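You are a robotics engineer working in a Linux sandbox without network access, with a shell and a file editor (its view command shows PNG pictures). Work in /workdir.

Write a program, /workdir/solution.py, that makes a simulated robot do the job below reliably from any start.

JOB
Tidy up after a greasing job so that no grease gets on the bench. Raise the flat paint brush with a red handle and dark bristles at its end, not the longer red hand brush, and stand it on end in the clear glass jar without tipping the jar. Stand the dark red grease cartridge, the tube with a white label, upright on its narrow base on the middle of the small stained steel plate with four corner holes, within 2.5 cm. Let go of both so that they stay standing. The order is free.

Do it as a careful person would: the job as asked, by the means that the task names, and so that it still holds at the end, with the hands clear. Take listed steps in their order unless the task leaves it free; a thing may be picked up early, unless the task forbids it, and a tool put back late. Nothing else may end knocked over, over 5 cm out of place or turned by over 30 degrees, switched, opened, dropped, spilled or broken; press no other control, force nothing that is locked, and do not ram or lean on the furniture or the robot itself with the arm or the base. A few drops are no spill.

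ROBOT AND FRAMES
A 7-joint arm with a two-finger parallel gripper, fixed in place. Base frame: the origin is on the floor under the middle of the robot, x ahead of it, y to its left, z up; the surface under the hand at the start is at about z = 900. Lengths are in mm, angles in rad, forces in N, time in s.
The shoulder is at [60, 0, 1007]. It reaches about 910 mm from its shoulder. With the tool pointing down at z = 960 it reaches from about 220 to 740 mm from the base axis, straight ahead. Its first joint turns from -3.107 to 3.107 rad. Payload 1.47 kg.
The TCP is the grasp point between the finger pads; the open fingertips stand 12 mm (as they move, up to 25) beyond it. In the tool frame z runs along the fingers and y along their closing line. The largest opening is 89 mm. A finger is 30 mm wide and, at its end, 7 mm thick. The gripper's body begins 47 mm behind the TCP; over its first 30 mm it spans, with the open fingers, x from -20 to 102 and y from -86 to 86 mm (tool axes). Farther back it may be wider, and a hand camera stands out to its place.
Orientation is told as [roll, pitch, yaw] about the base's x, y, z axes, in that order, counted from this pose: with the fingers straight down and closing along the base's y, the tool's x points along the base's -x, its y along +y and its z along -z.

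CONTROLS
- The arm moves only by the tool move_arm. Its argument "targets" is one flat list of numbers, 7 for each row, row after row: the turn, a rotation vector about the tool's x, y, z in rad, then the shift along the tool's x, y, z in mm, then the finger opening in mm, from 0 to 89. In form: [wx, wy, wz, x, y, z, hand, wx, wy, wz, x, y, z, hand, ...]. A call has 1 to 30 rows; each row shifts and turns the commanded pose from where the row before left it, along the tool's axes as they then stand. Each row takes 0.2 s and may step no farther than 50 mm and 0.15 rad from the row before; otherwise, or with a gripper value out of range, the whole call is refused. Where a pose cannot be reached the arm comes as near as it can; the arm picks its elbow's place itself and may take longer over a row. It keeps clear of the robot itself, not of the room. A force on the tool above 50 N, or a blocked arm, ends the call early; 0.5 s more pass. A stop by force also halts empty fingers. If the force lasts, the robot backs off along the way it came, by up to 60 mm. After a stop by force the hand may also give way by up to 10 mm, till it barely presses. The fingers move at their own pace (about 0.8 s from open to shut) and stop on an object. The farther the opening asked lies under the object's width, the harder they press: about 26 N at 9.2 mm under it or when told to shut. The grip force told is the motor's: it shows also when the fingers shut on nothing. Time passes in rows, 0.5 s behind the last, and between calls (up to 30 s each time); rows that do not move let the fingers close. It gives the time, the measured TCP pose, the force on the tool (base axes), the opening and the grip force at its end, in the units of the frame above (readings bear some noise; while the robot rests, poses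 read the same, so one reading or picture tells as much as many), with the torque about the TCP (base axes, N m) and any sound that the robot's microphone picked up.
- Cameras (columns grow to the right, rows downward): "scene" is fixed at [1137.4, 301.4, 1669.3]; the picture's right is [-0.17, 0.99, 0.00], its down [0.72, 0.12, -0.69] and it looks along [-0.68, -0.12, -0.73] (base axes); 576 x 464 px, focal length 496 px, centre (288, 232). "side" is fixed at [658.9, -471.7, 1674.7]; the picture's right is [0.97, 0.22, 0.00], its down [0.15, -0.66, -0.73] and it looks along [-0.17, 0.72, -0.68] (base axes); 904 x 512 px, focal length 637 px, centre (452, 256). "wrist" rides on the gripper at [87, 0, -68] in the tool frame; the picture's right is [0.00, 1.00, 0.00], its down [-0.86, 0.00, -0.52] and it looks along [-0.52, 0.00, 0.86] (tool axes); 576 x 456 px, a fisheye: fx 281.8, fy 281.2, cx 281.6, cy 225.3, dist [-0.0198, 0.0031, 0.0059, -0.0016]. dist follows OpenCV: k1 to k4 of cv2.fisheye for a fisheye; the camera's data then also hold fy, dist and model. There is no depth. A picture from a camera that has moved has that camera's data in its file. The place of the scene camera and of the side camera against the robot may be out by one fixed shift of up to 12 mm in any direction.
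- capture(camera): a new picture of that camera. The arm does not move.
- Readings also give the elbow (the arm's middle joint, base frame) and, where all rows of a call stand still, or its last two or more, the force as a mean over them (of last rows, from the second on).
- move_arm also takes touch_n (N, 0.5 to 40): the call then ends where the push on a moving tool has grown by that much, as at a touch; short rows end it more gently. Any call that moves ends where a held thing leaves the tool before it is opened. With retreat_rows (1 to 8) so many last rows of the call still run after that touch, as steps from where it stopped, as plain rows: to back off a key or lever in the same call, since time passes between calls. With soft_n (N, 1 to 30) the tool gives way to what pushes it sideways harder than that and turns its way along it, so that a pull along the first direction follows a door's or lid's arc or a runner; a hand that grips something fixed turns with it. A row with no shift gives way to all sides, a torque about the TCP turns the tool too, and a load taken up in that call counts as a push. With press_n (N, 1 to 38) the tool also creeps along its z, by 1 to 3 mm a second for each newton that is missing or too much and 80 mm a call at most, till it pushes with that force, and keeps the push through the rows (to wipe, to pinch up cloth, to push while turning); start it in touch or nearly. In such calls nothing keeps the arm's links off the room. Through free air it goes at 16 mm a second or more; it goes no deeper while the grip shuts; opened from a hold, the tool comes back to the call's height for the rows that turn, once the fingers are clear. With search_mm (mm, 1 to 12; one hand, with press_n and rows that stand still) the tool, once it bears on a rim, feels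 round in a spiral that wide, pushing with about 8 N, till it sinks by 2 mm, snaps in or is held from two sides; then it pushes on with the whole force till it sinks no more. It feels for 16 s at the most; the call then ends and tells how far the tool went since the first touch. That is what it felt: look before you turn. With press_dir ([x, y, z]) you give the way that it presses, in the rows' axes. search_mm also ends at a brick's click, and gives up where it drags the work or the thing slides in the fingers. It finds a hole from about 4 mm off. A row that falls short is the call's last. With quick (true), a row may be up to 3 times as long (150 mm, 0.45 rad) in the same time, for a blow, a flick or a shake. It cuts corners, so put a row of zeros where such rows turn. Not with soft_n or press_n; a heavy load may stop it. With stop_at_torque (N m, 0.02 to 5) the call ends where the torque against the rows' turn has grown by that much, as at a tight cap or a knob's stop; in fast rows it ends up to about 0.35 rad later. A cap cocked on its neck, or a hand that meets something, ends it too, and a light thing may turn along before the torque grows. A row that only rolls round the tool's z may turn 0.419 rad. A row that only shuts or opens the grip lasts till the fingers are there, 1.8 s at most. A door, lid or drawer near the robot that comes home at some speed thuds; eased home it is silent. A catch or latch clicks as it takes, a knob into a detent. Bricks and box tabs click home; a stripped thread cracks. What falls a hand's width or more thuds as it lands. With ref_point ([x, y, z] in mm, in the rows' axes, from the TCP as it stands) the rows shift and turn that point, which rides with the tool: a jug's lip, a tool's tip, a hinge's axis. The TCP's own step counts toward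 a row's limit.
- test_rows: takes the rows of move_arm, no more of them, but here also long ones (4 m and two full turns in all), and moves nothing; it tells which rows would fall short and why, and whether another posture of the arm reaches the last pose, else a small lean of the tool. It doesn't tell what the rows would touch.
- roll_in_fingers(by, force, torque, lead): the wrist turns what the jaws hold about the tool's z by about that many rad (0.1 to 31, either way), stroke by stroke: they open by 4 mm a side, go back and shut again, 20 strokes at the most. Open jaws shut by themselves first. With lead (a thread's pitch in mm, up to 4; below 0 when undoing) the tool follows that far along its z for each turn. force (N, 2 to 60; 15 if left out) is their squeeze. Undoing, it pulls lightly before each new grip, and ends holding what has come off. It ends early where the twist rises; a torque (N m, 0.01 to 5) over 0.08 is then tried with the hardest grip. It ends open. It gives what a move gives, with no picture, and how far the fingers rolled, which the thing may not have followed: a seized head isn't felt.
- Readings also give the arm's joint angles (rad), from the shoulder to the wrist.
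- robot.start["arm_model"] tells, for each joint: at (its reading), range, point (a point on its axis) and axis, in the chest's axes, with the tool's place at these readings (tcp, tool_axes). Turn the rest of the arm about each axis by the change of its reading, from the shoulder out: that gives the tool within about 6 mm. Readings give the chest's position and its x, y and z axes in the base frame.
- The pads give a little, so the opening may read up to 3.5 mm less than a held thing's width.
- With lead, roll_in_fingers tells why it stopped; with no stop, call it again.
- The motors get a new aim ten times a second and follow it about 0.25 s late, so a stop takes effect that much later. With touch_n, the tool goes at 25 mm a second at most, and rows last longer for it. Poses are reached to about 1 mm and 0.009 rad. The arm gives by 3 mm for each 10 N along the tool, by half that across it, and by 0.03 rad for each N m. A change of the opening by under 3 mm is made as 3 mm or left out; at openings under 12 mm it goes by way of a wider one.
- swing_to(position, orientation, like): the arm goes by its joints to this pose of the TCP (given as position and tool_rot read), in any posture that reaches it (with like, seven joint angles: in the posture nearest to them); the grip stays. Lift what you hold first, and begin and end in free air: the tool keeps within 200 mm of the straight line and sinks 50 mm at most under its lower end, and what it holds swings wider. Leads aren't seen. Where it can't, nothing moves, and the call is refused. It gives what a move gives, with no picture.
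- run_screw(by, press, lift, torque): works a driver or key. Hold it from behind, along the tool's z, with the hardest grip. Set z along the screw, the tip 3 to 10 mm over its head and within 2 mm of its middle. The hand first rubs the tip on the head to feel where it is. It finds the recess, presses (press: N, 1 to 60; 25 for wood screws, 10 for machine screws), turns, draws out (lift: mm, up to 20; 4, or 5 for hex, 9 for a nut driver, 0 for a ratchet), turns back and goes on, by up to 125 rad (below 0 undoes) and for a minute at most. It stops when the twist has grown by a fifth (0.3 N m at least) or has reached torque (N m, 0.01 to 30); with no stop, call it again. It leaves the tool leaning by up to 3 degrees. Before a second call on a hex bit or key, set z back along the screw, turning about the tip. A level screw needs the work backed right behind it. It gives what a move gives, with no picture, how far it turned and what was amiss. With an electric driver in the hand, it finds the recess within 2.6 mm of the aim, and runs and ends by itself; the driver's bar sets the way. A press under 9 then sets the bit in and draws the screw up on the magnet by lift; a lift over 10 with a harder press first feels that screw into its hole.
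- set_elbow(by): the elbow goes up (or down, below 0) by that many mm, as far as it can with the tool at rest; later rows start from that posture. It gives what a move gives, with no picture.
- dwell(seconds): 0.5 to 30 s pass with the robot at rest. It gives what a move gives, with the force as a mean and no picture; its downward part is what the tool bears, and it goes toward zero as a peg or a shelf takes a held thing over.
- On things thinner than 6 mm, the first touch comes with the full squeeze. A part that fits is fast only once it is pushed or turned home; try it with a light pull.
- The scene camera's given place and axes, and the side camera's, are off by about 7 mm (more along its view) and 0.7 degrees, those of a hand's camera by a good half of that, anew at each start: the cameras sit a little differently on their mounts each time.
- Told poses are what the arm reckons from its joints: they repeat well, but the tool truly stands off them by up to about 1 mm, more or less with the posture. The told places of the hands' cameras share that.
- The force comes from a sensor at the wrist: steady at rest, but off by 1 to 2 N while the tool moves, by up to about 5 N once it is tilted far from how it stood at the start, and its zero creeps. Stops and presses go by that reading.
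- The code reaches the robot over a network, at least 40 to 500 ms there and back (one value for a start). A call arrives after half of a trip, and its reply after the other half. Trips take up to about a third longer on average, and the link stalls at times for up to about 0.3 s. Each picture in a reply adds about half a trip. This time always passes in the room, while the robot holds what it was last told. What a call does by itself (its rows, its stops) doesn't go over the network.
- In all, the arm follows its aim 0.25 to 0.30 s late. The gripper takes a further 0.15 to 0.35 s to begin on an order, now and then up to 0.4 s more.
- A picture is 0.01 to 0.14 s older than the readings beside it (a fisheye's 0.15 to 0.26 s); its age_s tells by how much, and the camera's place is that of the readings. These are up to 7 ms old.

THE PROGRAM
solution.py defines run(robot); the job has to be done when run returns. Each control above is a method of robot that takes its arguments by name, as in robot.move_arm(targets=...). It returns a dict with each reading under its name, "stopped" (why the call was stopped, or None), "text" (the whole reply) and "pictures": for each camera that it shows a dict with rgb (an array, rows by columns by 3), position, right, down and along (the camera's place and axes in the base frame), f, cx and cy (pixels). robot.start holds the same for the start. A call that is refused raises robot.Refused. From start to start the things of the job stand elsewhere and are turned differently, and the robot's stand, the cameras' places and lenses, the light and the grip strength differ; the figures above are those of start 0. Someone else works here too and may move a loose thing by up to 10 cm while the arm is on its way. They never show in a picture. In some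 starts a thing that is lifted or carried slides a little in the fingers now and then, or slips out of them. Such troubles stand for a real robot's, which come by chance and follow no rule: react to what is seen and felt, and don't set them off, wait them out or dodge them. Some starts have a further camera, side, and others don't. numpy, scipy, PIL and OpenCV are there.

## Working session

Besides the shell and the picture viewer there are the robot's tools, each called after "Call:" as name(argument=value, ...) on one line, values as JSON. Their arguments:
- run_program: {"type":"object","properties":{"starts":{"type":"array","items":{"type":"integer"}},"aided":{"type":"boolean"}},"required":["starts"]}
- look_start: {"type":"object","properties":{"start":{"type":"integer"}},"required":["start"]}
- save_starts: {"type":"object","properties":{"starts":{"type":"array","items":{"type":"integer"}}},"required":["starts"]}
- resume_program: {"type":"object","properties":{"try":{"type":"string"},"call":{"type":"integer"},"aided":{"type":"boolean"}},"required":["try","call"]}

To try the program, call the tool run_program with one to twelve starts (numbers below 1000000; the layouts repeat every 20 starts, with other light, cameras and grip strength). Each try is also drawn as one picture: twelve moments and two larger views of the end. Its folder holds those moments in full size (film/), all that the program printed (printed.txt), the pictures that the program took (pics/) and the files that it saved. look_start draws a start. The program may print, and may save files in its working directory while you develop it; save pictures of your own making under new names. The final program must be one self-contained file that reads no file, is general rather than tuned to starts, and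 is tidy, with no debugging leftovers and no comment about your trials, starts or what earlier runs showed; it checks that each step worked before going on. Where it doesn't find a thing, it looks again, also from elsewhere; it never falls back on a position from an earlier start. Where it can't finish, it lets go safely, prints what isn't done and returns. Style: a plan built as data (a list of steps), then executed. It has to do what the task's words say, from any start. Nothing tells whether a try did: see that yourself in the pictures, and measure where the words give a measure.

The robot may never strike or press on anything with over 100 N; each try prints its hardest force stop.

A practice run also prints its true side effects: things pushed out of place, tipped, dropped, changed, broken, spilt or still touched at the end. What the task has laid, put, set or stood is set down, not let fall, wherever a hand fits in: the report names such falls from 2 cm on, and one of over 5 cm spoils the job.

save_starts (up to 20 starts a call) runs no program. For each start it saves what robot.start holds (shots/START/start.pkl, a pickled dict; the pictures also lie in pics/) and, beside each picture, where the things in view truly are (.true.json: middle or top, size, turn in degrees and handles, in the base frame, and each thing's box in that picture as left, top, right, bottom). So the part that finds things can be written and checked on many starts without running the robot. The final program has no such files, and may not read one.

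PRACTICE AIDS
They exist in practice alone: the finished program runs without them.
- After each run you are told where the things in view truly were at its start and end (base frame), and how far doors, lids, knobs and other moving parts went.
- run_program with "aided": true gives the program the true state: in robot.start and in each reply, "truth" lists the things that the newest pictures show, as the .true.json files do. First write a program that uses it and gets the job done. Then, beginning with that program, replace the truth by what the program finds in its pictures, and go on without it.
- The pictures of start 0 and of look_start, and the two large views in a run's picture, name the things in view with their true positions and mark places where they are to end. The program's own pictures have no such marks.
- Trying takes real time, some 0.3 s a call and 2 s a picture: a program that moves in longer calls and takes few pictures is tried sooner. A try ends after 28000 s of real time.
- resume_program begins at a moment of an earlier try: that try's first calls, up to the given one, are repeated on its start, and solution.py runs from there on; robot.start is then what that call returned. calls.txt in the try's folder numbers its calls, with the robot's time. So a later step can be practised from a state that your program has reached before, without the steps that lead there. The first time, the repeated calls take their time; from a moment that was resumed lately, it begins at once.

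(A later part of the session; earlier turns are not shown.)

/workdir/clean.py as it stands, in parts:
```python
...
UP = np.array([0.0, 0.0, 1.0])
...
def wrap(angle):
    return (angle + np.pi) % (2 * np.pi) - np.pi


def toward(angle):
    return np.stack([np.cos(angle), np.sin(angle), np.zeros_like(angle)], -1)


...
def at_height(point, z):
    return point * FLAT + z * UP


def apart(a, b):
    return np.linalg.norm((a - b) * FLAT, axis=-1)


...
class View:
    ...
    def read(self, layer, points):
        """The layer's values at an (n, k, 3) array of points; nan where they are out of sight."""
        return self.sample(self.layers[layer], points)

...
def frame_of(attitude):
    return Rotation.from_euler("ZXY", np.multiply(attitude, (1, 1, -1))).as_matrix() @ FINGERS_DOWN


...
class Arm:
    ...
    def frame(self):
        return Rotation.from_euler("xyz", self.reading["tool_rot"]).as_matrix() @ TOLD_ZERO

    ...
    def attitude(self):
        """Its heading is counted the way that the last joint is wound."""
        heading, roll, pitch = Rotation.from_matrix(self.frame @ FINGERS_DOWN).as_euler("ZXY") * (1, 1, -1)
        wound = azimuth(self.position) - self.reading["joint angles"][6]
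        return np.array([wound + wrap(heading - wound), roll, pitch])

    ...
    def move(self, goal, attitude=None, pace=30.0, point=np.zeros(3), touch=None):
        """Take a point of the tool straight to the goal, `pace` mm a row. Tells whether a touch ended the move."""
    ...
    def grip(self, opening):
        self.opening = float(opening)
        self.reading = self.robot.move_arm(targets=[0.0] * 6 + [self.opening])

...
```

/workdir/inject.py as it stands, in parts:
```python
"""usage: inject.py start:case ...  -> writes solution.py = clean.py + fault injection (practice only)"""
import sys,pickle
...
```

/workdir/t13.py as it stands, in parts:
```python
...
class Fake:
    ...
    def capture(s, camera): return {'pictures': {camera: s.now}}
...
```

Call:
run_program(starts=[120,121,122,123,124,125,126,127,128,129], aided=false)

```text
start 120: the program ran to its end; ended at 149 s after 68 calls; force stops 0; side effects: none; picture: runs/028_start120/film.png
truly, at the start (base frame, mm): paint brush middle [739.0, 15.0, 908.0], turned -107.0 degrees; brush jar middle [556.0, 231.0, 945.0], turned -72.0 degrees; grease cartridge middle [462.0, 446.0, 995.0], turned -124.0 degrees; steel plate middle [361.0, 357.0, 902.0], turned -148.0 degrees
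truly, at the end (base frame, mm): paint brush middle [556.0, 256.0, 1014.0], turned -89.0 degrees; brush jar middle [556.0, 231.0, 945.0], turned -72.0 degrees; grease cartridge middle [359.0, 356.0, 1000.0], turned -122.0 degrees; steel plate middle [361.0, 357.0, 902.0], turned -148.0 degrees; test key middle [770.0, 261.0, 930.0], slid to -0.0 (shut 0.0, open 2.0)
truly, parts that move: test key slides from 0 (shut) to 2 (open) mm: -0 at the start, -0 to -0 on the way, -0 at the end; flux remover bottle trigger turns from 0 (shut) to 20 (open) degrees: -0 at the start, -0 to -0 on the way, -0 at the end
the cartridge is at [464. 445. 995.]
the plate is at [362. 358. 905.]
the cartridge stands 4 mm from the middle of the plate
the jar is at [557. 232. 945.]
the brush is at [743.  16. 908.]
the brush stands in the jar, leaning by 8 degrees
the cartridge stands 5 mm from the middle of the plate
the brush stands in the jar, leaning by 8 degrees
both stand as they should

start 121: the program ran to its end; ended at 172 s after 67 calls; force stops 0; side effects: none; picture: runs/028_start121/film.png
truly, at the start (base frame, mm): paint brush middle [683.0, 115.0, 908.0], turned -176.0 degrees; brush jar middle [543.0, 211.0, 945.0], turned -10.0 degrees; grease cartridge middle [254.0, 465.0, 995.0], turned 160.0 degrees; steel plate middle [346.0, 388.0, 902.0], turned 37.0 degrees
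truly, at the end (base frame, mm): paint brush middle [541.0, 236.0, 1014.0], turned -88.0 degrees; brush jar middle [543.0, 211.0, 945.0], turned -10.0 degrees; grease cartridge middle [347.0, 386.0, 1000.0], turned 146.0 degrees; steel plate middle [346.0, 388.0, 902.0], turned 37.0 degrees
truly, parts that move: servo horn turns from -70 (shut) to 70 (open) degrees: 22 at the start, 22 to 22 on the way, 22 at the end; sweep key slides from 0 (shut) to 2 (open) mm: -0 at the start, -0 to -0 on the way, -0 at the end; servo dial turns from 0 (shut) to 120 (open) degrees: 0 at the start, 0 to 0 on the way, 0 at the end; servo tester switch slides from 0 (shut) to 10 (open) mm: 0 at the start, 0 to 0 on the way, 0 at the end; test key slides from 0 (shut) to 2 (open) mm: -0 at the start, -0 to -0 on the way, -0 at the end; flux remover bottle trigger turns from 0 (shut) to 20 (open) degrees: -0 at the start, -0 to -0 on the way, -0 at the end
the cartridge is at [253. 464. 995.]
the plate is at [347. 388. 905.]
the cartridge stands 3 mm from the middle of the plate
the jar is at [542. 210. 945.]
the brush is at [683. 114. 908.]
the brush stands in the jar, leaning by 9 degrees
the cartridge stands 2 mm from the middle of the plate
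the brush stands in the jar, leaning by 9 degrees
both stand as they should

start 122: the program ran to its end; ended at 171 s after 83 calls; force stops 0; side effects: none; picture: runs/028_start122/film.png
truly, at the start (base frame, mm): paint brush middle [655.0, 111.0, 908.0], turned 157.0 degrees; brush jar middle [450.0, 180.0, 945.0], turned 74.0 degrees; grease cartridge middle [244.0, 402.0, 995.0], turned 62.0 degrees; steel plate middle [254.0, 522.0, 902.0], turned 131.0 degrees; hand brush middle [543.0, 416.0, 939.0], turned -45.0 degrees; screwdriver middle [586.0, 483.0, 906.0], turned -73.0 degrees; screwdriver middle [687.0, 336.0, 910.0], turned -100.0 degrees; test key middle [735.0, 226.0, 930.0], slid to -0.0 (shut 0.0, open 2.0)
truly, at the end (base frame, mm): paint brush middle [453.0, 209.0, 1014.0], turned -88.0 degrees; brush jar middle [453.0, 184.0, 945.0], turned 73.0 degrees; grease cartridge middle [254.0, 523.0, 1000.0], turned 66.0 degrees; steel plate middle [254.0, 522.0, 902.0], turned 131.0 degrees
truly, parts that move: test key slides from 0 (shut) to 2 (open) mm: -0 at the start, -0 to -0 on the way, -0 at the end; servo horn turns from -70 (shut) to 70 (open) degrees: 22 at the start, 22 to 22 on the way, 22 at the end; sweep key slides from 0 (shut) to 2 (open) mm: -0 at the start, -0 to -0 on the way, -0 at the end; servo dial turns from 0 (shut) to 120 (open) degrees: 0 at the start, 0 to 0 on the way, 0 at the end; servo tester switch slides from 0 (shut) to 10 (open) mm: 0 at the start, 0 to 0 on the way, 0 at the end; supply switch slides from 0 (shut) to 10 (open) mm: -0 at the start, -0 to -0 on the way, -0 at the end; flux remover bottle trigger turns from 0 (shut) to 20 (open) degrees: -0 at the start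, -0 to -0 on the way, -0 at the end
the cartridge is at [244. 406. 995.]
the plate is at [250. 532. 905.]
the cartridge stands 2 mm from the middle of the plate
the jar is at [453. 184. 945.]
the brush is at [658. 114. 908.]
the brush is not between the fingers
the brush is at [597.  84. 908.]
the brush stands in the jar, leaning by 8 degrees
the cartridge stands 3 mm from the middle of the plate
the brush stands in the jar, leaning by 7 degrees
both stand as they should

start 123: the program ran to its end; ended at 153 s after 67 calls; force stops 0; side effects: none; picture: runs/028_start123/film.png
truly, at the start (base frame, mm): paint brush middle [698.0, 48.0, 908.0], turned -41.0 degrees; brush jar middle [571.0, 288.0, 945.0], turned 75.0 degrees; grease cartridge middle [242.0, 540.0, 995.0], turned -161.0 degrees; steel plate middle [368.0, 354.0, 902.0], turned 152.0 degrees; hand brush middle [578.0, 451.0, 939.0], turned -45.0 degrees
truly, at the end (base frame, mm): paint brush middle [571.0, 320.0, 999.0], turned -91.0 degrees; brush jar middle [571.0, 288.0, 945.0], turned 75.0 degrees; grease cartridge middle [368.0, 353.0, 1000.0], turned 176.0 degrees; steel plate middle [368.0, 354.0, 902.0], turned 152.0 degrees; test key middle [770.0, 261.0, 930.0], slid to -0.0 (shut 0.0, open 2.0); hand brush middle [578.0, 451.0, 939.0], turned -45.0 degrees; fuse tester middle [792.0, 283.0, 916.0], turned -45.0 degrees; spare fuse middle [838.0, 195.0, 918.0], turned -45.0 degrees; spare fuse middle [870.0, 163.0, 918.0], turned -45.0 degrees
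truly, parts that move: servo horn turns from -70 (shut) to 70 (open) degrees: 22 at the start, 22 to 22 on the way, 22 at the end; sweep key slides from 0 (shut) to 2 (open) mm: -0 at the start, -0 to -0 on the way, -0 at the end; servo dial turns from 0 (shut) to 120 (open) degrees: 0 at the start, 0 to 0 on the way, 0 at the end; servo tester switch slides from 0 (shut) to 10 (open) mm: 0 at the start, 0 to 0 on the way, 0 at the end; test key slides from 0 (shut) to 2 (open) mm: -0 at the start, -0 to -0 on the way, -0 at the end; flux remover bottle trigger turns from 0 (shut) to 20 (open) degrees: -0 at the start, -0 to -0 on the way, -0 at the end
the cartridge is at [242. 540. 995.]
the plate is at [368. 355. 905.]
the cartridge stands 3 mm from the middle of the plate
the jar is at [572. 287. 945.]
the brush is at [700.  46. 908.]
the brush stands in the jar, leaning by 27 degrees
the cartridge stands 4 mm from the middle of the plate
the brush stands in the jar, leaning by 27 degrees
both stand as they should

start 124: the program ran to its end; ended at 167 s after 68 calls; force stops 0; side effects: none; picture: runs/028_start124/film.png
truly, at the start (base frame, mm): paint brush middle [640.0, 38.0, 908.0], turned -76.0 degrees; brush jar middle [480.0, 220.0, 945.0], turned 53.0 degrees; grease cartridge middle [104.0, 557.0, 995.0], turned -24.0 degrees; steel plate middle [255.0, 401.0, 902.0], turned -121.0 degrees
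truly, at the end (base frame, mm): paint brush middle [477.0, 247.0, 1014.0], turned -85.0 degrees; brush jar middle [479.0, 221.0, 945.0], turned 53.0 degrees; grease cartridge middle [255.0, 403.0, 1000.0], turned -50.0 degrees; steel plate middle [255.0, 401.0, 902.0], turned -121.0 degrees; test key middle [735.0, 226.0, 930.0], slid to -0.0 (shut 0.0, open 2.0); hand brush middle [543.0, 416.0, 939.0], turned -45.0 degrees
truly, parts that move: servo horn turns from -70 (shut) to 70 (open) degrees: 22 at the start, 22 to 22 on the way, 22 at the end; sweep key slides from 0 (shut) to 2 (open) mm: -0 at the start, -0 to -0 on the way, -0 at the end; servo tester switch slides from 0 (shut) to 10 (open) mm: 0 at the start, 0 to 0 on the way, 0 at the end; servo dial turns from 0 (shut) to 120 (open) degrees: 0 at the start, 0 to 0 on the way, 0 at the end; supply switch slides from 0 (shut) to 10 (open) mm: -0 at the start, -0 to -0 on the way, -0 at the end; voltage dial turns from 0 (shut) to 120 (open) degrees: 0 at the start, 0 to 0 on the way, 0 at the end; test key slides from 0 (shut) to 2 (open) mm: -0 at the start, -0 to -0 on the way, -0 at the end; flux remover bottle trigger turns from 0 (shut) to 20 (open) degrees: -0 at the start, -0 to -0 on the way, -0 at the end
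the cartridge is at [104. 557. 995.]
the plate is at [256. 405. 905.]
the cartridge stands 5 mm from the middle of the plate
the jar is at [480. 223. 945.]
the brush is at [641.  40. 908.]
the brush stands in the jar, leaning by 8 degrees
the cartridge stands 5 mm from the middle of the plate
the brush stands in the jar, leaning by 8 degrees
both stand as they should

start 125: the program ran to its end; ended at 205 s after 89 calls; force stops 0; side effects: none; picture: runs/028_start125/film.png
truly, at the start (base frame, mm): paint brush middle [704.0, 46.0, 908.0], turned 80.0 degrees; brush jar middle [534.0, 292.0, 945.0], turned -7.0 degrees; grease cartridge middle [295.0, 596.0, 995.0], turned 38.0 degrees; steel plate middle [356.0, 348.0, 902.0], turned 152.0 degrees
truly, at the end (base frame, mm): paint brush middle [529.0, 317.0, 1014.0], turned -81.0 degrees; brush jar middle [534.0, 292.0, 945.0], turned -7.0 degrees; grease cartridge middle [357.0, 349.0, 1000.0], turned 20.0 degrees; steel plate middle [356.0, 348.0, 902.0], turned 152.0 degrees; test key middle [770.0, 261.0, 930.0], slid to -0.0 (shut 0.0, open 2.0); hand brush middle [578.0, 451.0, 939.0], turned -45.0 degrees; fuse tester middle [792.0, 283.0, 916.0], turned -45.0 degrees; spare fuse middle [838.0, 195.0, 918.0], turned -45.0 degrees
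truly, parts that move: servo horn turns from -70 (shut) to 70 (open) degrees: 22 at the start, 22 to 22 on the way, 22 at the end; sweep key slides from 0 (shut) to 2 (open) mm: -0 at the start, -0 to -0 on the way, -0 at the end; servo dial turns from 0 (shut) to 120 (open) degrees: 0 at the start, 0 to 0 on the way, 0 at the end; servo tester switch slides from 0 (shut) to 10 (open) mm: 0 at the start, 0 to 0 on the way, 0 at the end; output key slides from 0 (shut) to 2 (open) mm: -0 at the start, -0 to -0 on the way, -0 at the end; test key slides from 0 (shut) to 2 (open) mm: -0 at the start, -0 to -0 on the way, -0 at the end; flux remover bottle trigger turns from 0 (shut) to 20 (open) degrees: -0 at the start, -0 to -0 on the way, -0 at the end
the cartridge is at [295. 597. 995.]
the plate is at [357. 349. 905.]
the cartridge is at [296. 597. 995.]
the cartridge stands 3 mm from the middle of the plate
the jar is at [534. 291. 945.]
the brush is at [704.  45. 908.]
the brush is not between the fingers
the brush is at [659. 129. 908.]
the brush stands in the jar, leaning by 7 degrees
the cartridge stands 2 mm from the middle of the plate
the brush stands in the jar, leaning by 7 degrees
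both stand as they should

start 126: the program ran to its end; ended at 170 s after 76 calls; force stops 0; side effects: none; picture: runs/028_start126/film.png
truly, at the start (base frame, mm): paint brush middle [713.0, -53.0, 908.0], turned -90.0 degrees; brush jar middle [606.0, 93.0, 945.0], turned 88.0 degrees; grease cartridge middle [238.0, 446.0, 995.0], turned -172.0 degrees; steel plate middle [322.0, 266.0, 902.0], turned -167.0 degrees; drive gear middle [321.0, 605.0, 907.0], turned -45.0 degrees
truly, at the end (base frame, mm): paint brush middle [613.0, 120.0, 1013.0], turned -104.0 degrees; brush jar middle [606.0, 93.0, 945.0], turned 88.0 degrees; grease cartridge middle [320.0, 267.0, 1000.0], turned 166.0 degrees; steel plate middle [322.0, 266.0, 902.0], turned -167.0 degrees; test key middle [735.0, 155.0, 930.0], slid to -0.0 (shut 0.0, open 2.0); spare fuse middle [803.0, 89.0, 918.0], turned -45.0 degrees; fuse tester middle [757.0, 177.0, 916.0], turned -45.0 degrees; spare fuse middle [834.0, 57.0, 918.0], turned -45.0 degrees
truly, parts that move: servo horn turns from -70 (shut) to 70 (open) degrees: 22 at the start, 22 to 22 on the way, 22 at the end; sweep key slides from 0 (shut) to 2 (open) mm: -0 at the start, -0 to -0 on the way, -0 at the end; servo dial turns from 0 (shut) to 120 (open) degrees: 0 at the start, 0 to 0 on the way, 0 at the end; servo tester switch slides from 0 (shut) to 10 (open) mm: 0 at the start, 0 to 0 on the way, 0 at the end; test key slides from 0 (shut) to 2 (open) mm: -0 at the start, -0 to -0 on the way, -0 at the end; flux remover bottle trigger turns from 0 (shut) to 20 (open) degrees: -0 at the start, -0 to -0 on the way, -0 at the end
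the cartridge is at [236. 446. 995.]
the plate is at [320. 265. 905.]
the cartridge stands 4 mm from the middle of the plate
the jar is at [606.  93. 945.]
the brush is at [712. -50. 908.]
the brush is not between the fingers
the brush stands in the jar, leaning by 12 degrees
the cartridge stands 4 mm from the middle of the plate
the brush stands in the jar, leaning by 12 degrees
both stand as they should

start 127: the program ran to its end; ended at 217 s after 98 calls; force stops 0; side effects: hand brush tipped; hand brush was pushed out of place; picture: runs/028_start127/film.png
truly, at the start (base frame, mm): paint brush middle [741.0, -17.0, 908.0], turned 45.0 degrees; brush jar middle [501.0, 181.0, 945.0], turned 122.0 degrees; grease cartridge middle [351.0, 456.0, 995.0], turned 62.0 degrees; steel plate middle [380.0, 306.0, 902.0], turned 162.0 degrees
truly, at the end (base frame, mm): paint brush middle [504.0, 209.0, 1014.0], turned -91.0 degrees; brush jar middle [503.0, 183.0, 945.0], turned 125.0 degrees; grease cartridge middle [380.0, 306.0, 1000.0], turned -39.0 degrees; steel plate middle [380.0, 306.0, 902.0], turned 162.0 degrees
truly, parts that move: servo horn turns from -70 (shut) to 70 (open) degrees: 22 at the start, 22 to 22 on the way, 22 at the end; sweep key slides from 0 (shut) to 2 (open) mm: -0 at the start, -0 to -0 on the way, -0 at the end; servo dial turns from 0 (shut) to 120 (open) degrees: 0 at the start, 0 to 0 on the way, 0 at the end; test key slides from 0 (shut) to 2 (open) mm: -0 at the start, -0 to -0 on the way, -0 at the end; flux remover bottle trigger turns from 0 (shut) to 20 (open) degrees: -0 at the start, -0 to -0 on the way, -0 at the end
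the cartridge is at [351. 456. 995.]
the plate is at [380. 307. 905.]
setback: stopped in row 21: the held thing left the tool; the commanded pose is now the measured one
the cartridge is at [407. 476. 920.]
the plate is at [378. 307. 905.]
the cartridge stands 4 mm from the middle of the plate
the jar is at [502. 183. 945.]
the brush is at [741. -17. 908.]
the brush stands in the jar, leaning by 8 degrees
the cartridge stands 3 mm from the middle of the plate
the brush stands in the jar, leaning by 8 degrees
both stand as they should

start 128: the program ran to its end; ended at 182 s after 72 calls; force stops 0; side effects: none; picture: runs/028_start128/film.png
truly, at the start (base frame, mm): paint brush middle [622.0, 167.0, 908.0], turned -28.0 degrees; brush jar middle [471.0, 304.0, 945.0], turned -90.0 degrees; grease cartridge middle [180.0, 763.0, 995.0], turned 81.0 degrees; steel plate middle [283.0, 487.0, 902.0], turned 36.0 degrees
truly, at the end (base frame, mm): paint brush middle [467.0, 340.0, 999.0], turned -81.0 degrees; brush jar middle [472.0, 308.0, 945.0], turned -93.0 degrees; grease cartridge middle [284.0, 493.0, 1000.0], turned 64.0 degrees; steel plate middle [283.0, 487.0, 902.0], turned 36.0 degrees; test key middle [735.0, 297.0, 930.0], slid to -0.0 (shut 0.0, open 2.0); hand brush middle [543.0, 486.0, 939.0], turned -45.0 degrees
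truly, parts that move: servo horn turns from -70 (shut) to 70 (open) degrees: 22 at the start, 22 to 22 on the way, 22 at the end; servo dial turns from 0 (shut) to 120 (open) degrees: 0 at the start, 0 to 0 on the way, 0 at the end; servo tester switch slides from 0 (shut) to 10 (open) mm: 0 at the start, 0 to 0 on the way, 0 at the end; sweep key slides from 0 (shut) to 2 (open) mm: -0 at the start, -0 to -0 on the way, -0 at the end; output key slides from 0 (shut) to 2 (open) mm: -0 at the start, -0 to -0 on the way, -0 at the end; supply switch slides from 0 (shut) to 10 (open) mm: -0 at the start, -0 to -0 on the way, -0 at the end; voltage dial turns from 0 (shut) to 120 (open) degrees: 0 at the start, 0 to 0 on the way, 0 at the end; test key slides from 0 (shut) to 2 (open) mm: -0 at the start, -0 to -0 on the way, -0 at the end
the cartridge is at [180. 764. 995.]
the plate is at [284. 489. 905.]
the cartridge stands 8 mm from the middle of the plate
the jar is at [474. 307. 945.]
the brush is at [624. 169. 908.]
the brush stands in the jar, leaning by 24 degrees
the cartridge stands 9 mm from the middle of the plate
the brush stands in the jar, leaning by 26 degrees
both stand as they should

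start 129: the program ran to its end; ended at 175 s after 69 calls; force stops 0; side effects: none; picture: runs/028_start129/film.png
truly, at the start (base frame, mm): paint brush middle [732.0, 74.0, 908.0], turned -37.0 degrees; brush jar middle [559.0, 260.0, 945.0], turned 41.0 degrees; grease cartridge middle [130.0, 560.0, 995.0], turned 80.0 degrees; steel plate middle [293.0, 438.0, 902.0], turned -41.0 degrees
truly, at the end (base frame, mm): paint brush middle [558.0, 287.0, 1014.0], turned -86.0 degrees; brush jar middle [559.0, 262.0, 945.0], turned 42.0 degrees; grease cartridge middle [293.0, 440.0, 1000.0], turned 54.0 degrees; steel plate middle [293.0, 438.0, 902.0], turned -41.0 degrees; test key middle [735.0, 226.0, 930.0], slid to -0.0 (shut 0.0, open 2.0); hand brush middle [543.0, 416.0, 939.0], turned -45.0 degrees; fuse tester middle [757.0, 247.0, 916.0], turned -45.0 degrees; spare fuse middle [803.0, 159.0, 918.0], turned -45.0 degrees; spare fuse middle [834.0, 127.0, 918.0], turned -45.0 degrees; screwdriver middle [687.0, 336.0, 910.0], turned -100.0 degrees; spare fuse middle [866.0, 95.0, 918.0], turned -45.0 degrees
truly, parts that move: servo horn turns from -70 (shut) to 70 (open) degrees: 22 at the start, 22 to 22 on the way, 22 at the end; sweep key slides from 0 (shut) to 2 (open) mm: -0 at the start, -0 to -0 on the way, -0 at the end; servo dial turns from 0 (shut) to 120 (open) degrees: 0 at the start, 0 to 0 on the way, 0 at the end; servo tester switch slides from 0 (shut) to 10 (open) mm: 0 at the start, 0 to 0 on the way, 0 at the end; output key slides from 0 (shut) to 2 (open) mm: -0 at the start, -0 to -0 on the way, -0 at the end; voltage dial turns from 0 (shut) to 120 (open) degrees: 0 at the start, 0 to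 0 on the way, 0 at the end; test key slides from 0 (shut) to 2 (open) mm: -0 at the start, -0 to -0 on the way, -0 at the end; flux remover bottle trigger turns from 0 (shut) to 20 (open) degrees: -0 at the start, -0 to -0 on the way, -0 at the end
the cartridge is at [129. 562. 995.]
the plate is at [293. 441. 905.]
the cartridge stands 4 mm from the middle of the plate
the jar is at [559. 261. 945.]
the brush is at [733.  77. 908.]
the brush stands in the jar, leaning by 8 degrees
the cartridge stands 4 mm from the middle of the plate
the brush stands in the jar, leaning by 8 degrees
both stand as they should
```

View /workdir/runs/028_start127/film.png

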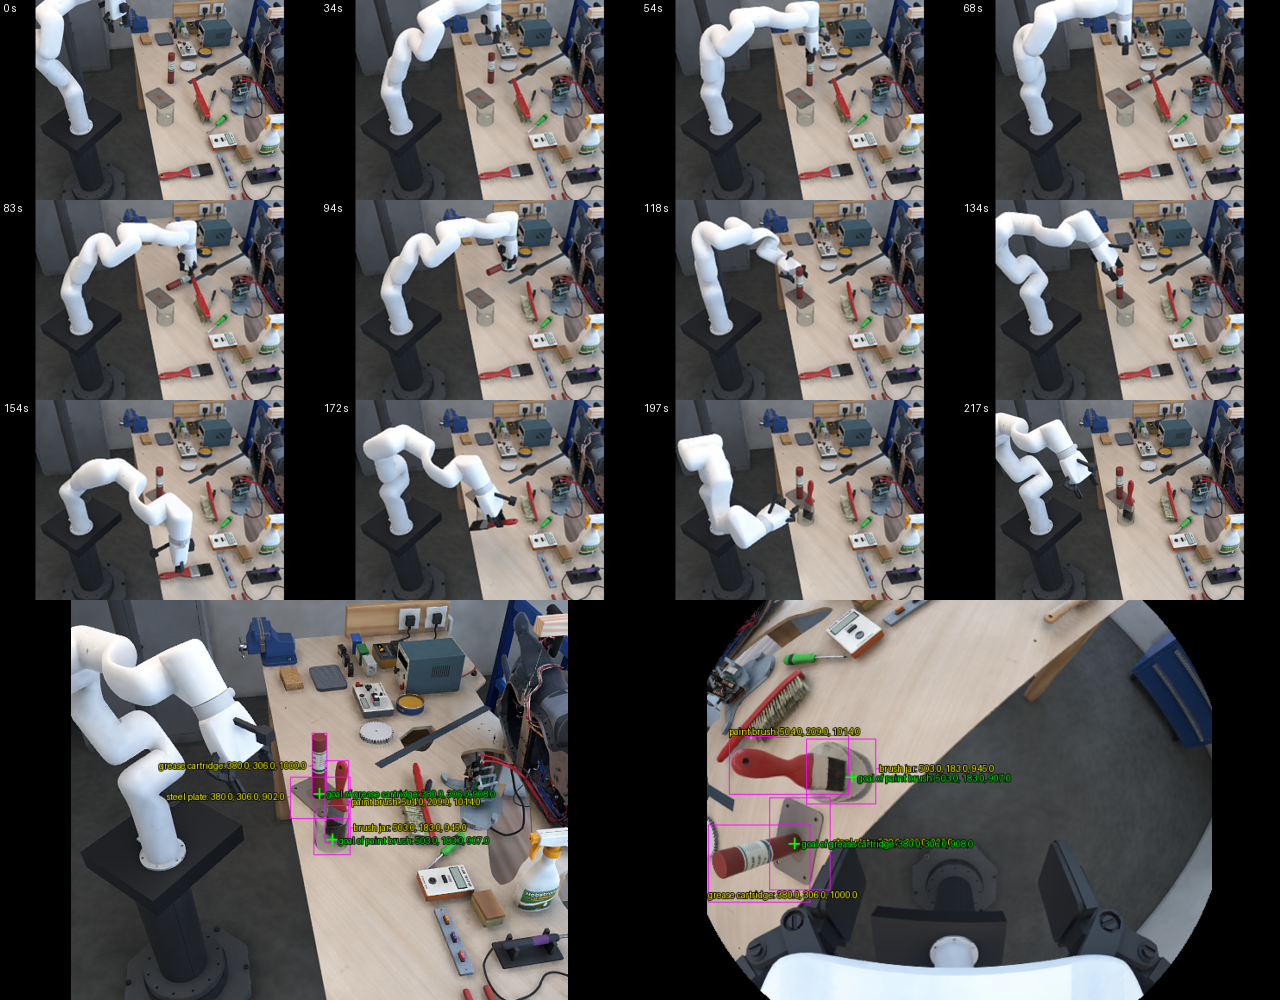

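```bash
cd /workdir && cat runs/028_start127/calls.txt | sed -n 1,62p | awk '{printf "%s:%s:%s  ", $1,$2,substr($4,1,3)}'; echo; ls runs/028_start127/pics/*.png | xargs -n1 basename | tr '\n' ' '; python - <<'EOF'
from PIL import Image, ImageDraw
import glob, json
fs = [f for f in sorted(glob.glob('/workdir/runs/028_start127/pics/*_wrist.png'))][3:15]
W,H=400,317
im = Image.new('RGB',(W*4,H*3))
for i,f in enumerate(fs):
    p = Image.open(f).convert('RGB').resize((W,H))
    ImageDraw.Draw(p).text((5,5),f[-13:-4],fill=(255,255,0))
    im.paste(p,((i%4)*W,(i//4)*H))
im.save('/workdir/view/s127.png')
EOF
```

```text
1:27.9:mov  2:28.1:cap  3:30.4:mov  4:30.6:cap  5:34.4:mov  6:36.5:mov  7:36.6:cap  8:39.7:mov  9:43.2:mov  10:43.4:cap  11:45.3:mov  12:45.5:cap  13:47.3:mov  14:48.2:mov  15:50.1:mov  16:50.3:cap  17:53.8:mov  18:55.8:mov  19:55.9:cap  20:57.8:mov  21:62.4:mov  22:63.3:mov  23:65.0:mov  24:66.9:mov  25:68.4:mov  26:70.5:mov  27:70.7:cap  28:72.8:mov  29:73.0:cap  30:76.7:mov  31:79.3:mov  32:79.5:cap  33:83.1:mov  34:87.3:mov  35:88.2:mov  36:88.4:cap  37:90.0:mov  38:90.2:cap  39:91.9:mov  40:93.8:mov  41:98.1:mov  42:98.2:cap  43:103.8:mov  44:104.0:cap  45:106.7:mov  46:108.6:mov  47:108.8:cap  48:111.1:cap  49:111.4:cap  50:114.6:mov  51:116.3:mov  52:116.5:cap  53:118.4:mov  54:121.5:mov  55:123.2:mov  56:124.5:mov  57:127.5:swi  58:128.8:mov  59:129.0:cap  60:134.3:mov  61:134.5:cap  62:138.2:mov  
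000_scene.png 000_side.png 000_wrist.png 003_wrist.png 005_wrist.png 009_wrist.png 013_wrist.png 016_wrist.png 020_wrist.png 024_wrist.png 034_wrist.png 036_wrist.png 040_wrist.png 046_wrist.png 048_wrist.png 053_wrist.png 056_wrist.png 059_wrist.png 060_scene.png 061_side.png 064_wrist.png 073_wrist.png 076_wrist.png 078_wrist.png 082_wrist.png 087_wrist.png 089_wrist.png 096_wrist.png 098_wrist.png 102_wrist.png 103_scene.png 104_side.png 107_wrist.png 115_wrist.png 118_wrist.png 120_wrist.png 
```

View /workdir/view/s127.png

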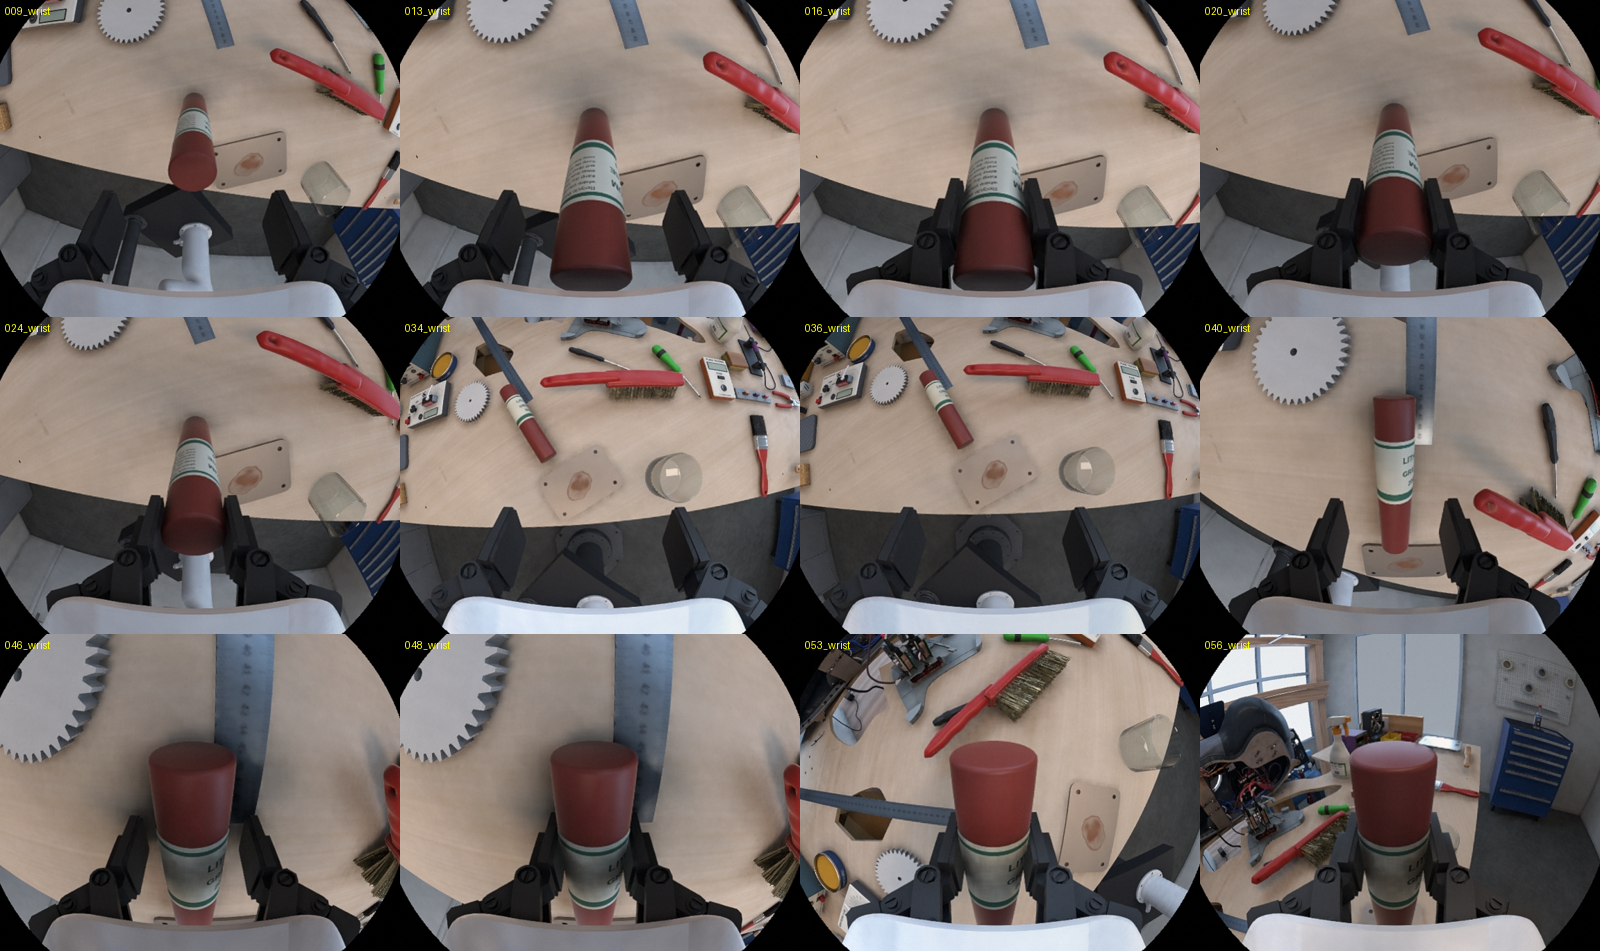

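```bash
cd /workdir && for s in 123 128; do tail -22 runs/028_start$s/calls.txt | awk '{printf "%s:%s:%s  ", $1,$2,substr($4,1,3)}'; echo; done
cat > solution.py <<'EOF'
import numpy as np
def run(robot):
    def look(tag):
        r = robot.capture(camera="wrist")
        print(tag, [(t["centre"], t.get("tilt"), t.get("yaw")) for t in r.get("truth", []) if t["name"] in ("paint brush", "brush jar")])
    s = robot.start
    print(s.get("position"), s.get("tool_rot"), s.get("ft_force"), s.get("finger_gap"))
    look("held")
    r = robot.move_arm(targets=[0,0,0,0,0,0,60]); print(r["position"], r["tool_rot"], r["ft_force"], r["finger_gap"])
    for _ in range(3): look("open")
    robot.dwell(seconds=5)
    look("5 s")
EOF
for d in runs/01[1-79]*; do sed -n '1,/the jar is at/p' $d/printed.txt | tr '\n' ' ' | grep -oE "L[0-9.]+ -?[0-9]+,|setback" | sed -E 's/^L[0-9.]+ //' | tr '\n' ' ' | grep -E "[0-9]{2}|setb" | sed "s|^|$(basename $d): |"; done
```

```text
46:113.3:cap  47:118.9:mov  48:119.0:cap  49:120.0:mov  50:123.9:mov  51:123.9:cap  52:124.7:cap  53:124.8:cap  54:128.8:mov  55:130.8:mov  56:130.9:cap  57:132.5:mov  58:135.5:mov  59:136.9:mov  60:138.1:mov  61:140.9:swi  62:142.1:mov  63:142.2:cap  64:147.4:mov  65:147.5:cap  66:152.9:mov  67:153.0:cap  
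51:136.8:cap  52:142.2:mov  53:142.4:cap  54:144.6:mov  55:148.5:mov  56:148.8:cap  57:149.5:cap  58:149.9:cap  59:154.3:mov  60:156.1:mov  61:156.4:cap  62:158.2:mov  63:161.4:mov  64:162.8:mov  65:164.1:mov  66:166.8:swi  67:168.2:mov  68:168.4:cap  69:175.2:mov  70:175.4:cap  71:181.7:mov  72:181.9:cap  
012_start53: 0, -18, -17, -13, -14, 
012_start55: 0, -25, -26, -28, 
013_start20: 0, setback 0, setback 0, -17, -19, -20, 
013_start21: 0, setback 0, 0, -1, -2, 
013_start25: 0, -23, -47, setback 0, -1, -2, -2, 
014_start21: 0, setback 0, setback 0, setback 0, 1, -1, -1, -0, setback 0, 4, 1, 1, 4, setback 0, -0, -0, -0, 
014_start27: 0, -13, setback 0, 1, 1, 0, -0, 
014_start29: 0, setback 0, -0, -1, -1, -2, 
014_start37: 0, -0, setback 0, 1, 0, 3, 1, 
015_start68: 0, -0, setback 0, -2, -4, -4, 
017_start69: 0, -1, -1, -10, 
017_start88: 0, -18, -19, -18, -18, 
019_start101: 0, -12, -12, -11, 
```

Call:
resume_program(try="028_start123", call=55, aided=true)

```text
start 123: the program ran to its end; ended at 138 s after 7 calls; force stops 0; side effects: none; picture: runs/029_start123/film.png
truly, at the start (base frame, mm): paint brush middle [698.0, 48.0, 908.0], turned -41.0 degrees; brush jar middle [571.0, 288.0, 945.0], turned 75.0 degrees; grease cartridge middle [242.0, 540.0, 995.0], turned -161.0 degrees; steel plate middle [368.0, 354.0, 902.0], turned 152.0 degrees; hand brush middle [578.0, 451.0, 939.0], turned -45.0 degrees
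truly, at the end (base frame, mm): paint brush middle [571.0, 320.0, 999.0], turned -90.0 degrees; brush jar middle [570.0, 288.0, 945.0], turned 75.0 degrees; grease cartridge middle [368.0, 353.0, 1000.0], turned 176.0 degrees; steel plate middle [368.0, 354.0, 902.0], turned 152.0 degrees; hand brush middle [578.0, 451.0, 939.0], turned -45.0 degrees; test key middle [770.0, 261.0, 930.0], slid to -0.0 (shut 0.0, open 2.0); screwdriver middle [722.0, 372.0, 910.0], turned -100.0 degrees; fuse tester middle [792.0, 283.0, 916.0], turned -45.0 degrees; screwdriver middle [621.0, 518.0, 906.0], turned -73.0 degrees; spare fuse middle [838.0, 195.0, 918.0], turned -45.0 degrees; right board plug middle [724.0, 601.0, 1001.0], turned -45.0 degrees; spare fuse middle [870.0, 163.0, 918.0], turned -45.0 degrees; felt block middle [898.0, 269.0, 918.0], turned -41.0 degrees; left board plug middle [707.0, 630.0, 1004.0], turned -45.0 degrees; controller tray middle [732.0, 603.0, 949.0], turned -45.0 degrees; flux remover bottle trigger middle [940.0, 325.0, 1080.0], turned to -0.0 degrees (shut 0.0, open 20.0)
truly, parts that move: servo horn turns from -70 (shut) to 70 (open) degrees: 22 at the start, 22 to 22 on the way, 22 at the end; sweep key slides from 0 (shut) to 2 (open) mm: -0 at the start, -0 to -0 on the way, -0 at the end; servo dial turns from 0 (shut) to 120 (open) degrees: 0 at the start, 0 to 0 on the way, 0 at the end; servo tester switch slides from 0 (shut) to 10 (open) mm: 0 at the start, 0 to 0 on the way, 0 at the end; test key slides from 0 (shut) to 2 (open) mm: -0 at the start, -0 to -0 on the way, -0 at the end; flux remover bottle trigger turns from 0 (shut) to 20 (open) degrees: -0 at the start, -0 to -0 on the way, -0 at the end
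[571.5, 296.6, 1056.0] [0.024, 1.412, -1.461] [-0.4, 0.2, -0.5] 25.4
held [([571.0, 309.0, 1014.0], 85, -83.0), ([571.0, 288.0, 945.0], 0, 75.0)]
[571.5, 296.6, 1056.0] [0.024, 1.412, -1.461] [-0.7, 0.3, -0.9] 60.1
open [([571.0, 320.0, 999.0], 58, -90.0), ([570.0, 288.0, 945.0], 0, 75.0)]
open [([571.0, 320.0, 999.0], 58, -90.0), ([570.0, 288.0, 945.0], 0, 75.0)]
open [([571.0, 320.0, 999.0], 58, -90.0), ([570.0, 288.0, 945.0], 0, 75.0)]
5 s [([571.0, 320.0, 999.0], 58, -90.0), ([570.0, 288.0, 945.0], 0, 75.0)]
```

Call:
resume_program(try="028_start128", call=60, aided=true)

```text
start 128: the program ran to its end; ended at 165 s after 7 calls; force stops 0; side effects: none; picture: runs/030_start128/film.png
truly, at the start (base frame, mm): paint brush middle [622.0, 167.0, 908.0], turned -28.0 degrees; brush jar middle [471.0, 304.0, 945.0], turned -90.0 degrees; grease cartridge middle [180.0, 763.0, 995.0], turned 81.0 degrees; steel plate middle [283.0, 487.0, 902.0], turned 36.0 degrees
truly, at the end (base frame, mm): paint brush middle [467.0, 340.0, 999.0], turned -81.0 degrees; brush jar middle [472.0, 308.0, 945.0], turned -93.0 degrees; grease cartridge middle [284.0, 493.0, 1000.0], turned 64.0 degrees; steel plate middle [283.0, 487.0, 902.0], turned 36.0 degrees; hand brush middle [543.0, 486.0, 939.0], turned -45.0 degrees; screwdriver middle [687.0, 407.0, 910.0], turned -100.0 degrees; test key middle [735.0, 297.0, 930.0], slid to -0.0 (shut 0.0, open 2.0); fuse tester middle [756.0, 318.0, 916.0], turned -45.0 degrees; screwdriver middle [586.0, 554.0, 906.0], turned -73.0 degrees; spare fuse middle [802.0, 230.0, 918.0], turned -45.0 degrees; right board plug middle [689.0, 636.0, 1001.0], turned -45.0 degrees; left board plug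 middle [671.0, 665.0, 1004.0], turned -45.0 degrees; side plug middle [650.0, 668.0, 946.0], turned -45.0 degrees; controller tray middle [697.0, 639.0, 949.0], turned -45.0 degrees; spare fuse middle [834.0, 198.0, 918.0], turned -45.0 degrees; felt block middle [863.0, 304.0, 918.0], turned -41.0 degrees
truly, parts that move: servo horn turns from -70 (shut) to 70 (open) degrees: 22 at the start, 22 to 22 on the way, 22 at the end; servo dial turns from 0 (shut) to 120 (open) degrees: 0 at the start, 0 to 0 on the way, 0 at the end; servo tester switch slides from 0 (shut) to 10 (open) mm: 0 at the start, 0 to 0 on the way, 0 at the end; output key slides from 0 (shut) to 2 (open) mm: -0 at the start, -0 to -0 on the way, -0 at the end; supply switch slides from 0 (shut) to 10 (open) mm: -0 at the start, -0 to -0 on the way, -0 at the end; voltage dial turns from 0 (shut) to 120 (open) degrees: 0 at the start, 0 to 0 on the way, 0 at the end; test key slides from 0 (shut) to 2 (open) mm: -0 at the start, -0 to -0 on the way, -0 at the end; flux remover bottle trigger turns from 0 (shut) to 20 (open) degrees: -0 at the start, -0 to -0 on the way, -0 at the end
[470.8, 321.6, 1056.7] [0.012, 1.297, -1.342] [1.7, 0.9, -0.5] 25.1
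held [([469.0, 332.0, 1014.0], 82, -76.0), ([472.0, 308.0, 945.0], 0, -93.0)]
[470.8, 321.6, 1056.7] [0.012, 1.297, -1.344] [1.5, 0.8, -1.0] 60.0
open [([467.0, 340.0, 999.0], 58, -81.0), ([472.0, 308.0, 945.0], 0, -93.0)]
open [([467.0, 340.0, 999.0], 58, -81.0), ([472.0, 308.0, 945.0], 0, -93.0)]
open [([467.0, 340.0, 999.0], 58, -81.0), ([472.0, 308.0, 945.0], 0, -93.0)]
5 s [([467.0, 340.0, 999.0], 58, -81.0), ([472.0, 308.0, 945.0], 0, -93.0)]
```

```bash
cd /workdir && cat > exp_release.py <<'EOF'
import sys
src = open('clean.py').read()
src = src[:src.index('def run(robot):')]
src += '''
def run(robot):
    arm = Arm.__new__(Arm); arm.robot = robot; arm.reading = robot.start; arm.opening = 0.0
    def truth():
        T = {t["name"]: t for t in robot.capture(camera="wrist")["truth"]}
        b = T["paint brush"]
        lean, h = np.radians(90 - b["tilt"]), np.radians(b["yaw"] + 180)
        if b["tilt"] > 90: h += np.pi
        axis = -(np.sin(lean) * toward(np.array(h)) + np.cos(lean) * UP)
        if "brush jar" in T: truth.jar = np.array(T["brush jar"]["centre"], float)
        return np.array(b["centre"], float), axis, lean, h
    H = arm.attitude[0]
    out = []
    for lean_deg, rest, side, deeper in TRIALS:
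        c, axis, lean, h = truth()
        foot = arm.frame.T @ (c + 110 * axis - arm.position)
        up = arm.attitude[2] + lean
        L = np.radians(lean_deg)
        arm.move(arm.position + 10 * UP, pace=5)
        arm.move(at_height(truth.jar, 919), (H, 0, up), pace=8, point=foot)
        goal = truth.jar + (rest - 83 * np.tan(L)) * toward(H) + side * toward(H + np.pi / 2)
        arm.move(at_height(goal, 919), (H, 0, up - L), pace=4, point=foot)
        arm.move(at_height(goal, 885), pace=2.5, point=foot, touch=1.5)
        if deeper:
            arm.move(arm.position - deeper * UP, pace=2)
        fz = arm.reading["ft_force"][2]
        jar0 = truth.jar
        c0, _, l0, _ = truth()
        arm.grip(60)
        c, axis, lean, h = truth()
        print(f"{lean_deg},{rest},{side},{deeper}: {np.degrees(l0):.0f}>{np.degrees(lean):.0f} o{apart(c0, truth.jar):.0f} j{apart(jar0, truth.jar):.0f} f{fz:.1f}", end=" | ")
        if lean < 0: break
        att = (H + wrap(h - H), 0, np.pi / 2 - lean)
        arm.move(c - 34 * axis - 15 * frame_of(att)[:, 2], att, pace=10)
        arm.grip(0)
'''
src += 'TRIALS = ' + sys.argv[1] + '\n'
open('solution.py', 'w').write(src)
EOF
python exp_release.py "[(l, r, s, d) for d in (0, 1.5) for s in (0, 4) for r in (18, 22, 26) for l in (5, 7, 10)]"
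```

```text
(no output)
```

Call:
resume_program(try="028_start123", call=55, aided=true)

```text
start 123: the program crashed; ended at 285 s after 123 calls; force stops 0; side effects: none; picture: runs/031_start123/film.png
truly, at the start (base frame, mm): paint brush middle [698.0, 48.0, 908.0], turned -41.0 degrees; brush jar middle [571.0, 288.0, 945.0], turned 75.0 degrees; grease cartridge middle [242.0, 540.0, 995.0], turned -161.0 degrees; steel plate middle [368.0, 354.0, 902.0], turned 152.0 degrees; hand brush middle [578.0, 451.0, 939.0], turned -45.0 degrees
truly, at the end (base frame, mm): paint brush middle [569.0, 321.0, 999.0], turned -85.0 degrees; brush jar middle [572.0, 289.0, 945.0], turned 77.0 degrees; grease cartridge middle [368.0, 353.0, 1000.0], turned 176.0 degrees; steel plate middle [368.0, 354.0, 902.0], turned 152.0 degrees; hand brush middle [578.0, 451.0, 939.0], turned -45.0 degrees; test key middle [770.0, 261.0, 930.0], slid to -0.0 (shut 0.0, open 2.0); screwdriver middle [722.0, 372.0, 910.0], turned -100.0 degrees; fuse tester middle [792.0, 283.0, 916.0], turned -45.0 degrees; screwdriver middle [621.0, 518.0, 906.0], turned -73.0 degrees; spare fuse middle [838.0, 195.0, 918.0], turned -45.0 degrees; right board plug middle [724.0, 601.0, 1001.0], turned -45.0 degrees; felt block middle [898.0, 269.0, 918.0], turned -41.0 degrees; spare fuse middle [870.0, 163.0, 918.0], turned -45.0 degrees; left board plug middle [707.0, 630.0, 1004.0], turned -45.0 degrees; controller tray middle [732.0, 603.0, 949.0], turned -45.0 degrees; side plug middle [685.0, 633.0, 946.0], turned -45.0 degrees
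truly, parts that move: test key slides from 0 (shut) to 2 (open) mm: -0 at the start, -0 to -0 on the way, -0 at the end; flux remover bottle trigger turns from 0 (shut) to 20 (open) degrees: -0 at the start, -0 to -0 on the way, -0 at the end
5,18,0,0: 5>32 o20 j0 f-0.4 | 7,18,0,0: 7>32 o20 j1 f-0.3 | 10,18,0,0: 10>32 o24 j1 f-0.2 | 5,22,0,0: 5>6 o24 j0 f-0.5 | 7,22,0,0: 7>8 o25 j0 f-0.6 | 10,22,0,0: 10>31 o27 j0 f-0.3 | 5,26,0,0: 5>6 o26 j1 f-0.5 | 7,26,0,0: 7>32 o28 j1 f-0.5 | 10,26,0,0: 10>32 o28 j1 f0.1 | 5,18,4,0: 5>31 o21 j1 f-0.6 | 7,18,4,0: 8>8 o21 j0 f-0.4 | 10,18,4,0: 10>31 o20 j0 f0.2 | Traceback (most recent call last):
  File "<frozen runpy>", line 203, in _run_module_as_main
  File "<frozen runpy>", line 88, in _run_code
  File "solution.py", line 1054, in run
    arm.move(at_height(truth.jar, 919), (H, 0, up), pace=8, point=foot)
    ~~~~~~~~^^^^^^^^^^^^^^^^^^^^^^^^^^^^^^^^^^^^^^^^^^^^^^^^^^^^^^^^^^^
  File "solution.py", line 517, in move
    raise Setback(stopped)
<run_path>.Setback: stopped in row 7: the held thing left the tool; the commanded pose is now the measured one
```

```bash
cd /workdir && python - <<'EOF'
s = open('exp_release.py').read()
a = s.index("        c, axis, lean, h = truth()\n        foot =")
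b = s.index("        if lean < 0: break")
body = s[a:b]
new = "        try:\n" + "".join("    " + l + "\n" for l in body.splitlines()) + "        except Setback:\n            print('slip', end=' | '); arm.grip(60); c, axis, lean, h = truth()\n"
s = s[:a] + new + s[b:]
s = s.replace('''f"{lean_deg},{rest},{side},{deeper}: {np.degrees(l0):.0f}>{np.degrees(lean):.0f} o{apart(c0, truth.jar):.0f} j{apart(jar0, truth.jar):.0f} f{fz:.1f}"''',
 '''f"{lean_deg},{rest},{side},{deeper}: {np.degrees(l0):.0f}>{np.degrees(lean):.0f} o{apart(c0, truth.jar):.0f} f{fz - f0:.1f}"''')
s = s.replace("            arm.move(at_height(goal, 885)", "            f0 = arm.reading['ft_force'][2]\n            arm.move(at_height(goal, 885)")
open('exp_release.py', 'w').write(s)
EOF
python exp_release.py "[(l, r, s, d) for d in (1.5, 3) for s in (0, 4) for r in (18, 24) for l in (5, 7, 10)]"
```

```text
(no output)
```

Call:
resume_program(try="028_start123", call=55, aided=true)

```text
start 123: the program ran to its end; ended at 439 s after 248 calls; force stops 0; side effects: grease brush is still touched; picture: runs/032_start123/film.png
truly, at the start (base frame, mm): paint brush middle [698.0, 48.0, 908.0], turned -41.0 degrees; brush jar middle [571.0, 288.0, 945.0], turned 75.0 degrees; grease cartridge middle [242.0, 540.0, 995.0], turned -161.0 degrees; steel plate middle [368.0, 354.0, 902.0], turned 152.0 degrees; hand brush middle [578.0, 451.0, 939.0], turned -45.0 degrees
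truly, at the end (base frame, mm): paint brush middle [557.0, 327.0, 999.0], turned -80.0 degrees; brush jar middle [563.0, 295.0, 945.0], turned 61.0 degrees; grease cartridge middle [368.0, 353.0, 1000.0], turned 176.0 degrees; steel plate middle [368.0, 354.0, 902.0], turned 152.0 degrees; hand brush middle [578.0, 451.0, 939.0], turned -45.0 degrees; screwdriver middle [722.0, 372.0, 910.0], turned -100.0 degrees; test key middle [770.0, 261.0, 930.0], slid to -0.0 (shut 0.0, open 2.0); screwdriver middle [621.0, 518.0, 906.0], turned -73.0 degrees; fuse tester middle [792.0, 283.0, 916.0], turned -45.0 degrees; right board plug middle [724.0, 601.0, 1001.0], turned -45.0 degrees; spare fuse middle [838.0, 195.0, 918.0], turned -45.0 degrees; left board plug middle [707.0, 630.0, 1004.0], turned -45.0 degrees; controller tray middle [732.0, 603.0, 949.0], turned -45.0 degrees; side plug middle [685.0, 633.0, 946.0], turned -45.0 degrees; power lead middle [769.0, 617.0, 1025.0]; felt block middle [898.0, 269.0, 918.0], turned -41.0 degrees
truly, parts that move: test key slides from 0 (shut) to 2 (open) mm: -0 at the start, -0 to -0 on the way, -0 at the end; flux remover bottle trigger turns from 0 (shut) to 20 (open) degrees: -0 at the start, -0 to -0 on the way, -0 at the end
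5,18,0,1.5: 5>32 o20 f3.1 | slip | 10,18,0,1.5: 8>32 o25 f3.4 | 5,24,0,1.5: 6>6 o25 f2.8 | 7,24,0,1.5: 7>7 o26 f2.8 | 10,24,0,1.5: 10>32 o28 f2.7 | 5,18,4,1.5: 5>6 o21 f3.4 | 7,18,4,1.5: 7>32 o22 f3.2 | 10,18,4,1.5: 9>31 o22 f3.1 | 5,24,4,1.5: 6>5 o25 f2.9 | 7,24,4,1.5: 7>7 o26 f2.3 | 10,24,4,1.5: 10>31 o29 f1.7 | slip | 7,18,0,3: 8>31 o23 f5.4 | 10,18,0,3: 10>31 o26 f5.7 | 5,24,0,3: 5>5 o25 f5.7 | 7,24,0,3: 8>8 o27 f5.6 | 10,24,0,3: 11>11 o28 f5.4 | 5,18,4,3: 5>32 o21 f6.1 | 7,18,4,3: 7>32 o22 f5.2 | 10,18,4,3: 11>32 o22 f5.8 | slip | 7,24,4,3: 8>32 o25 f5.5 | slip |
```

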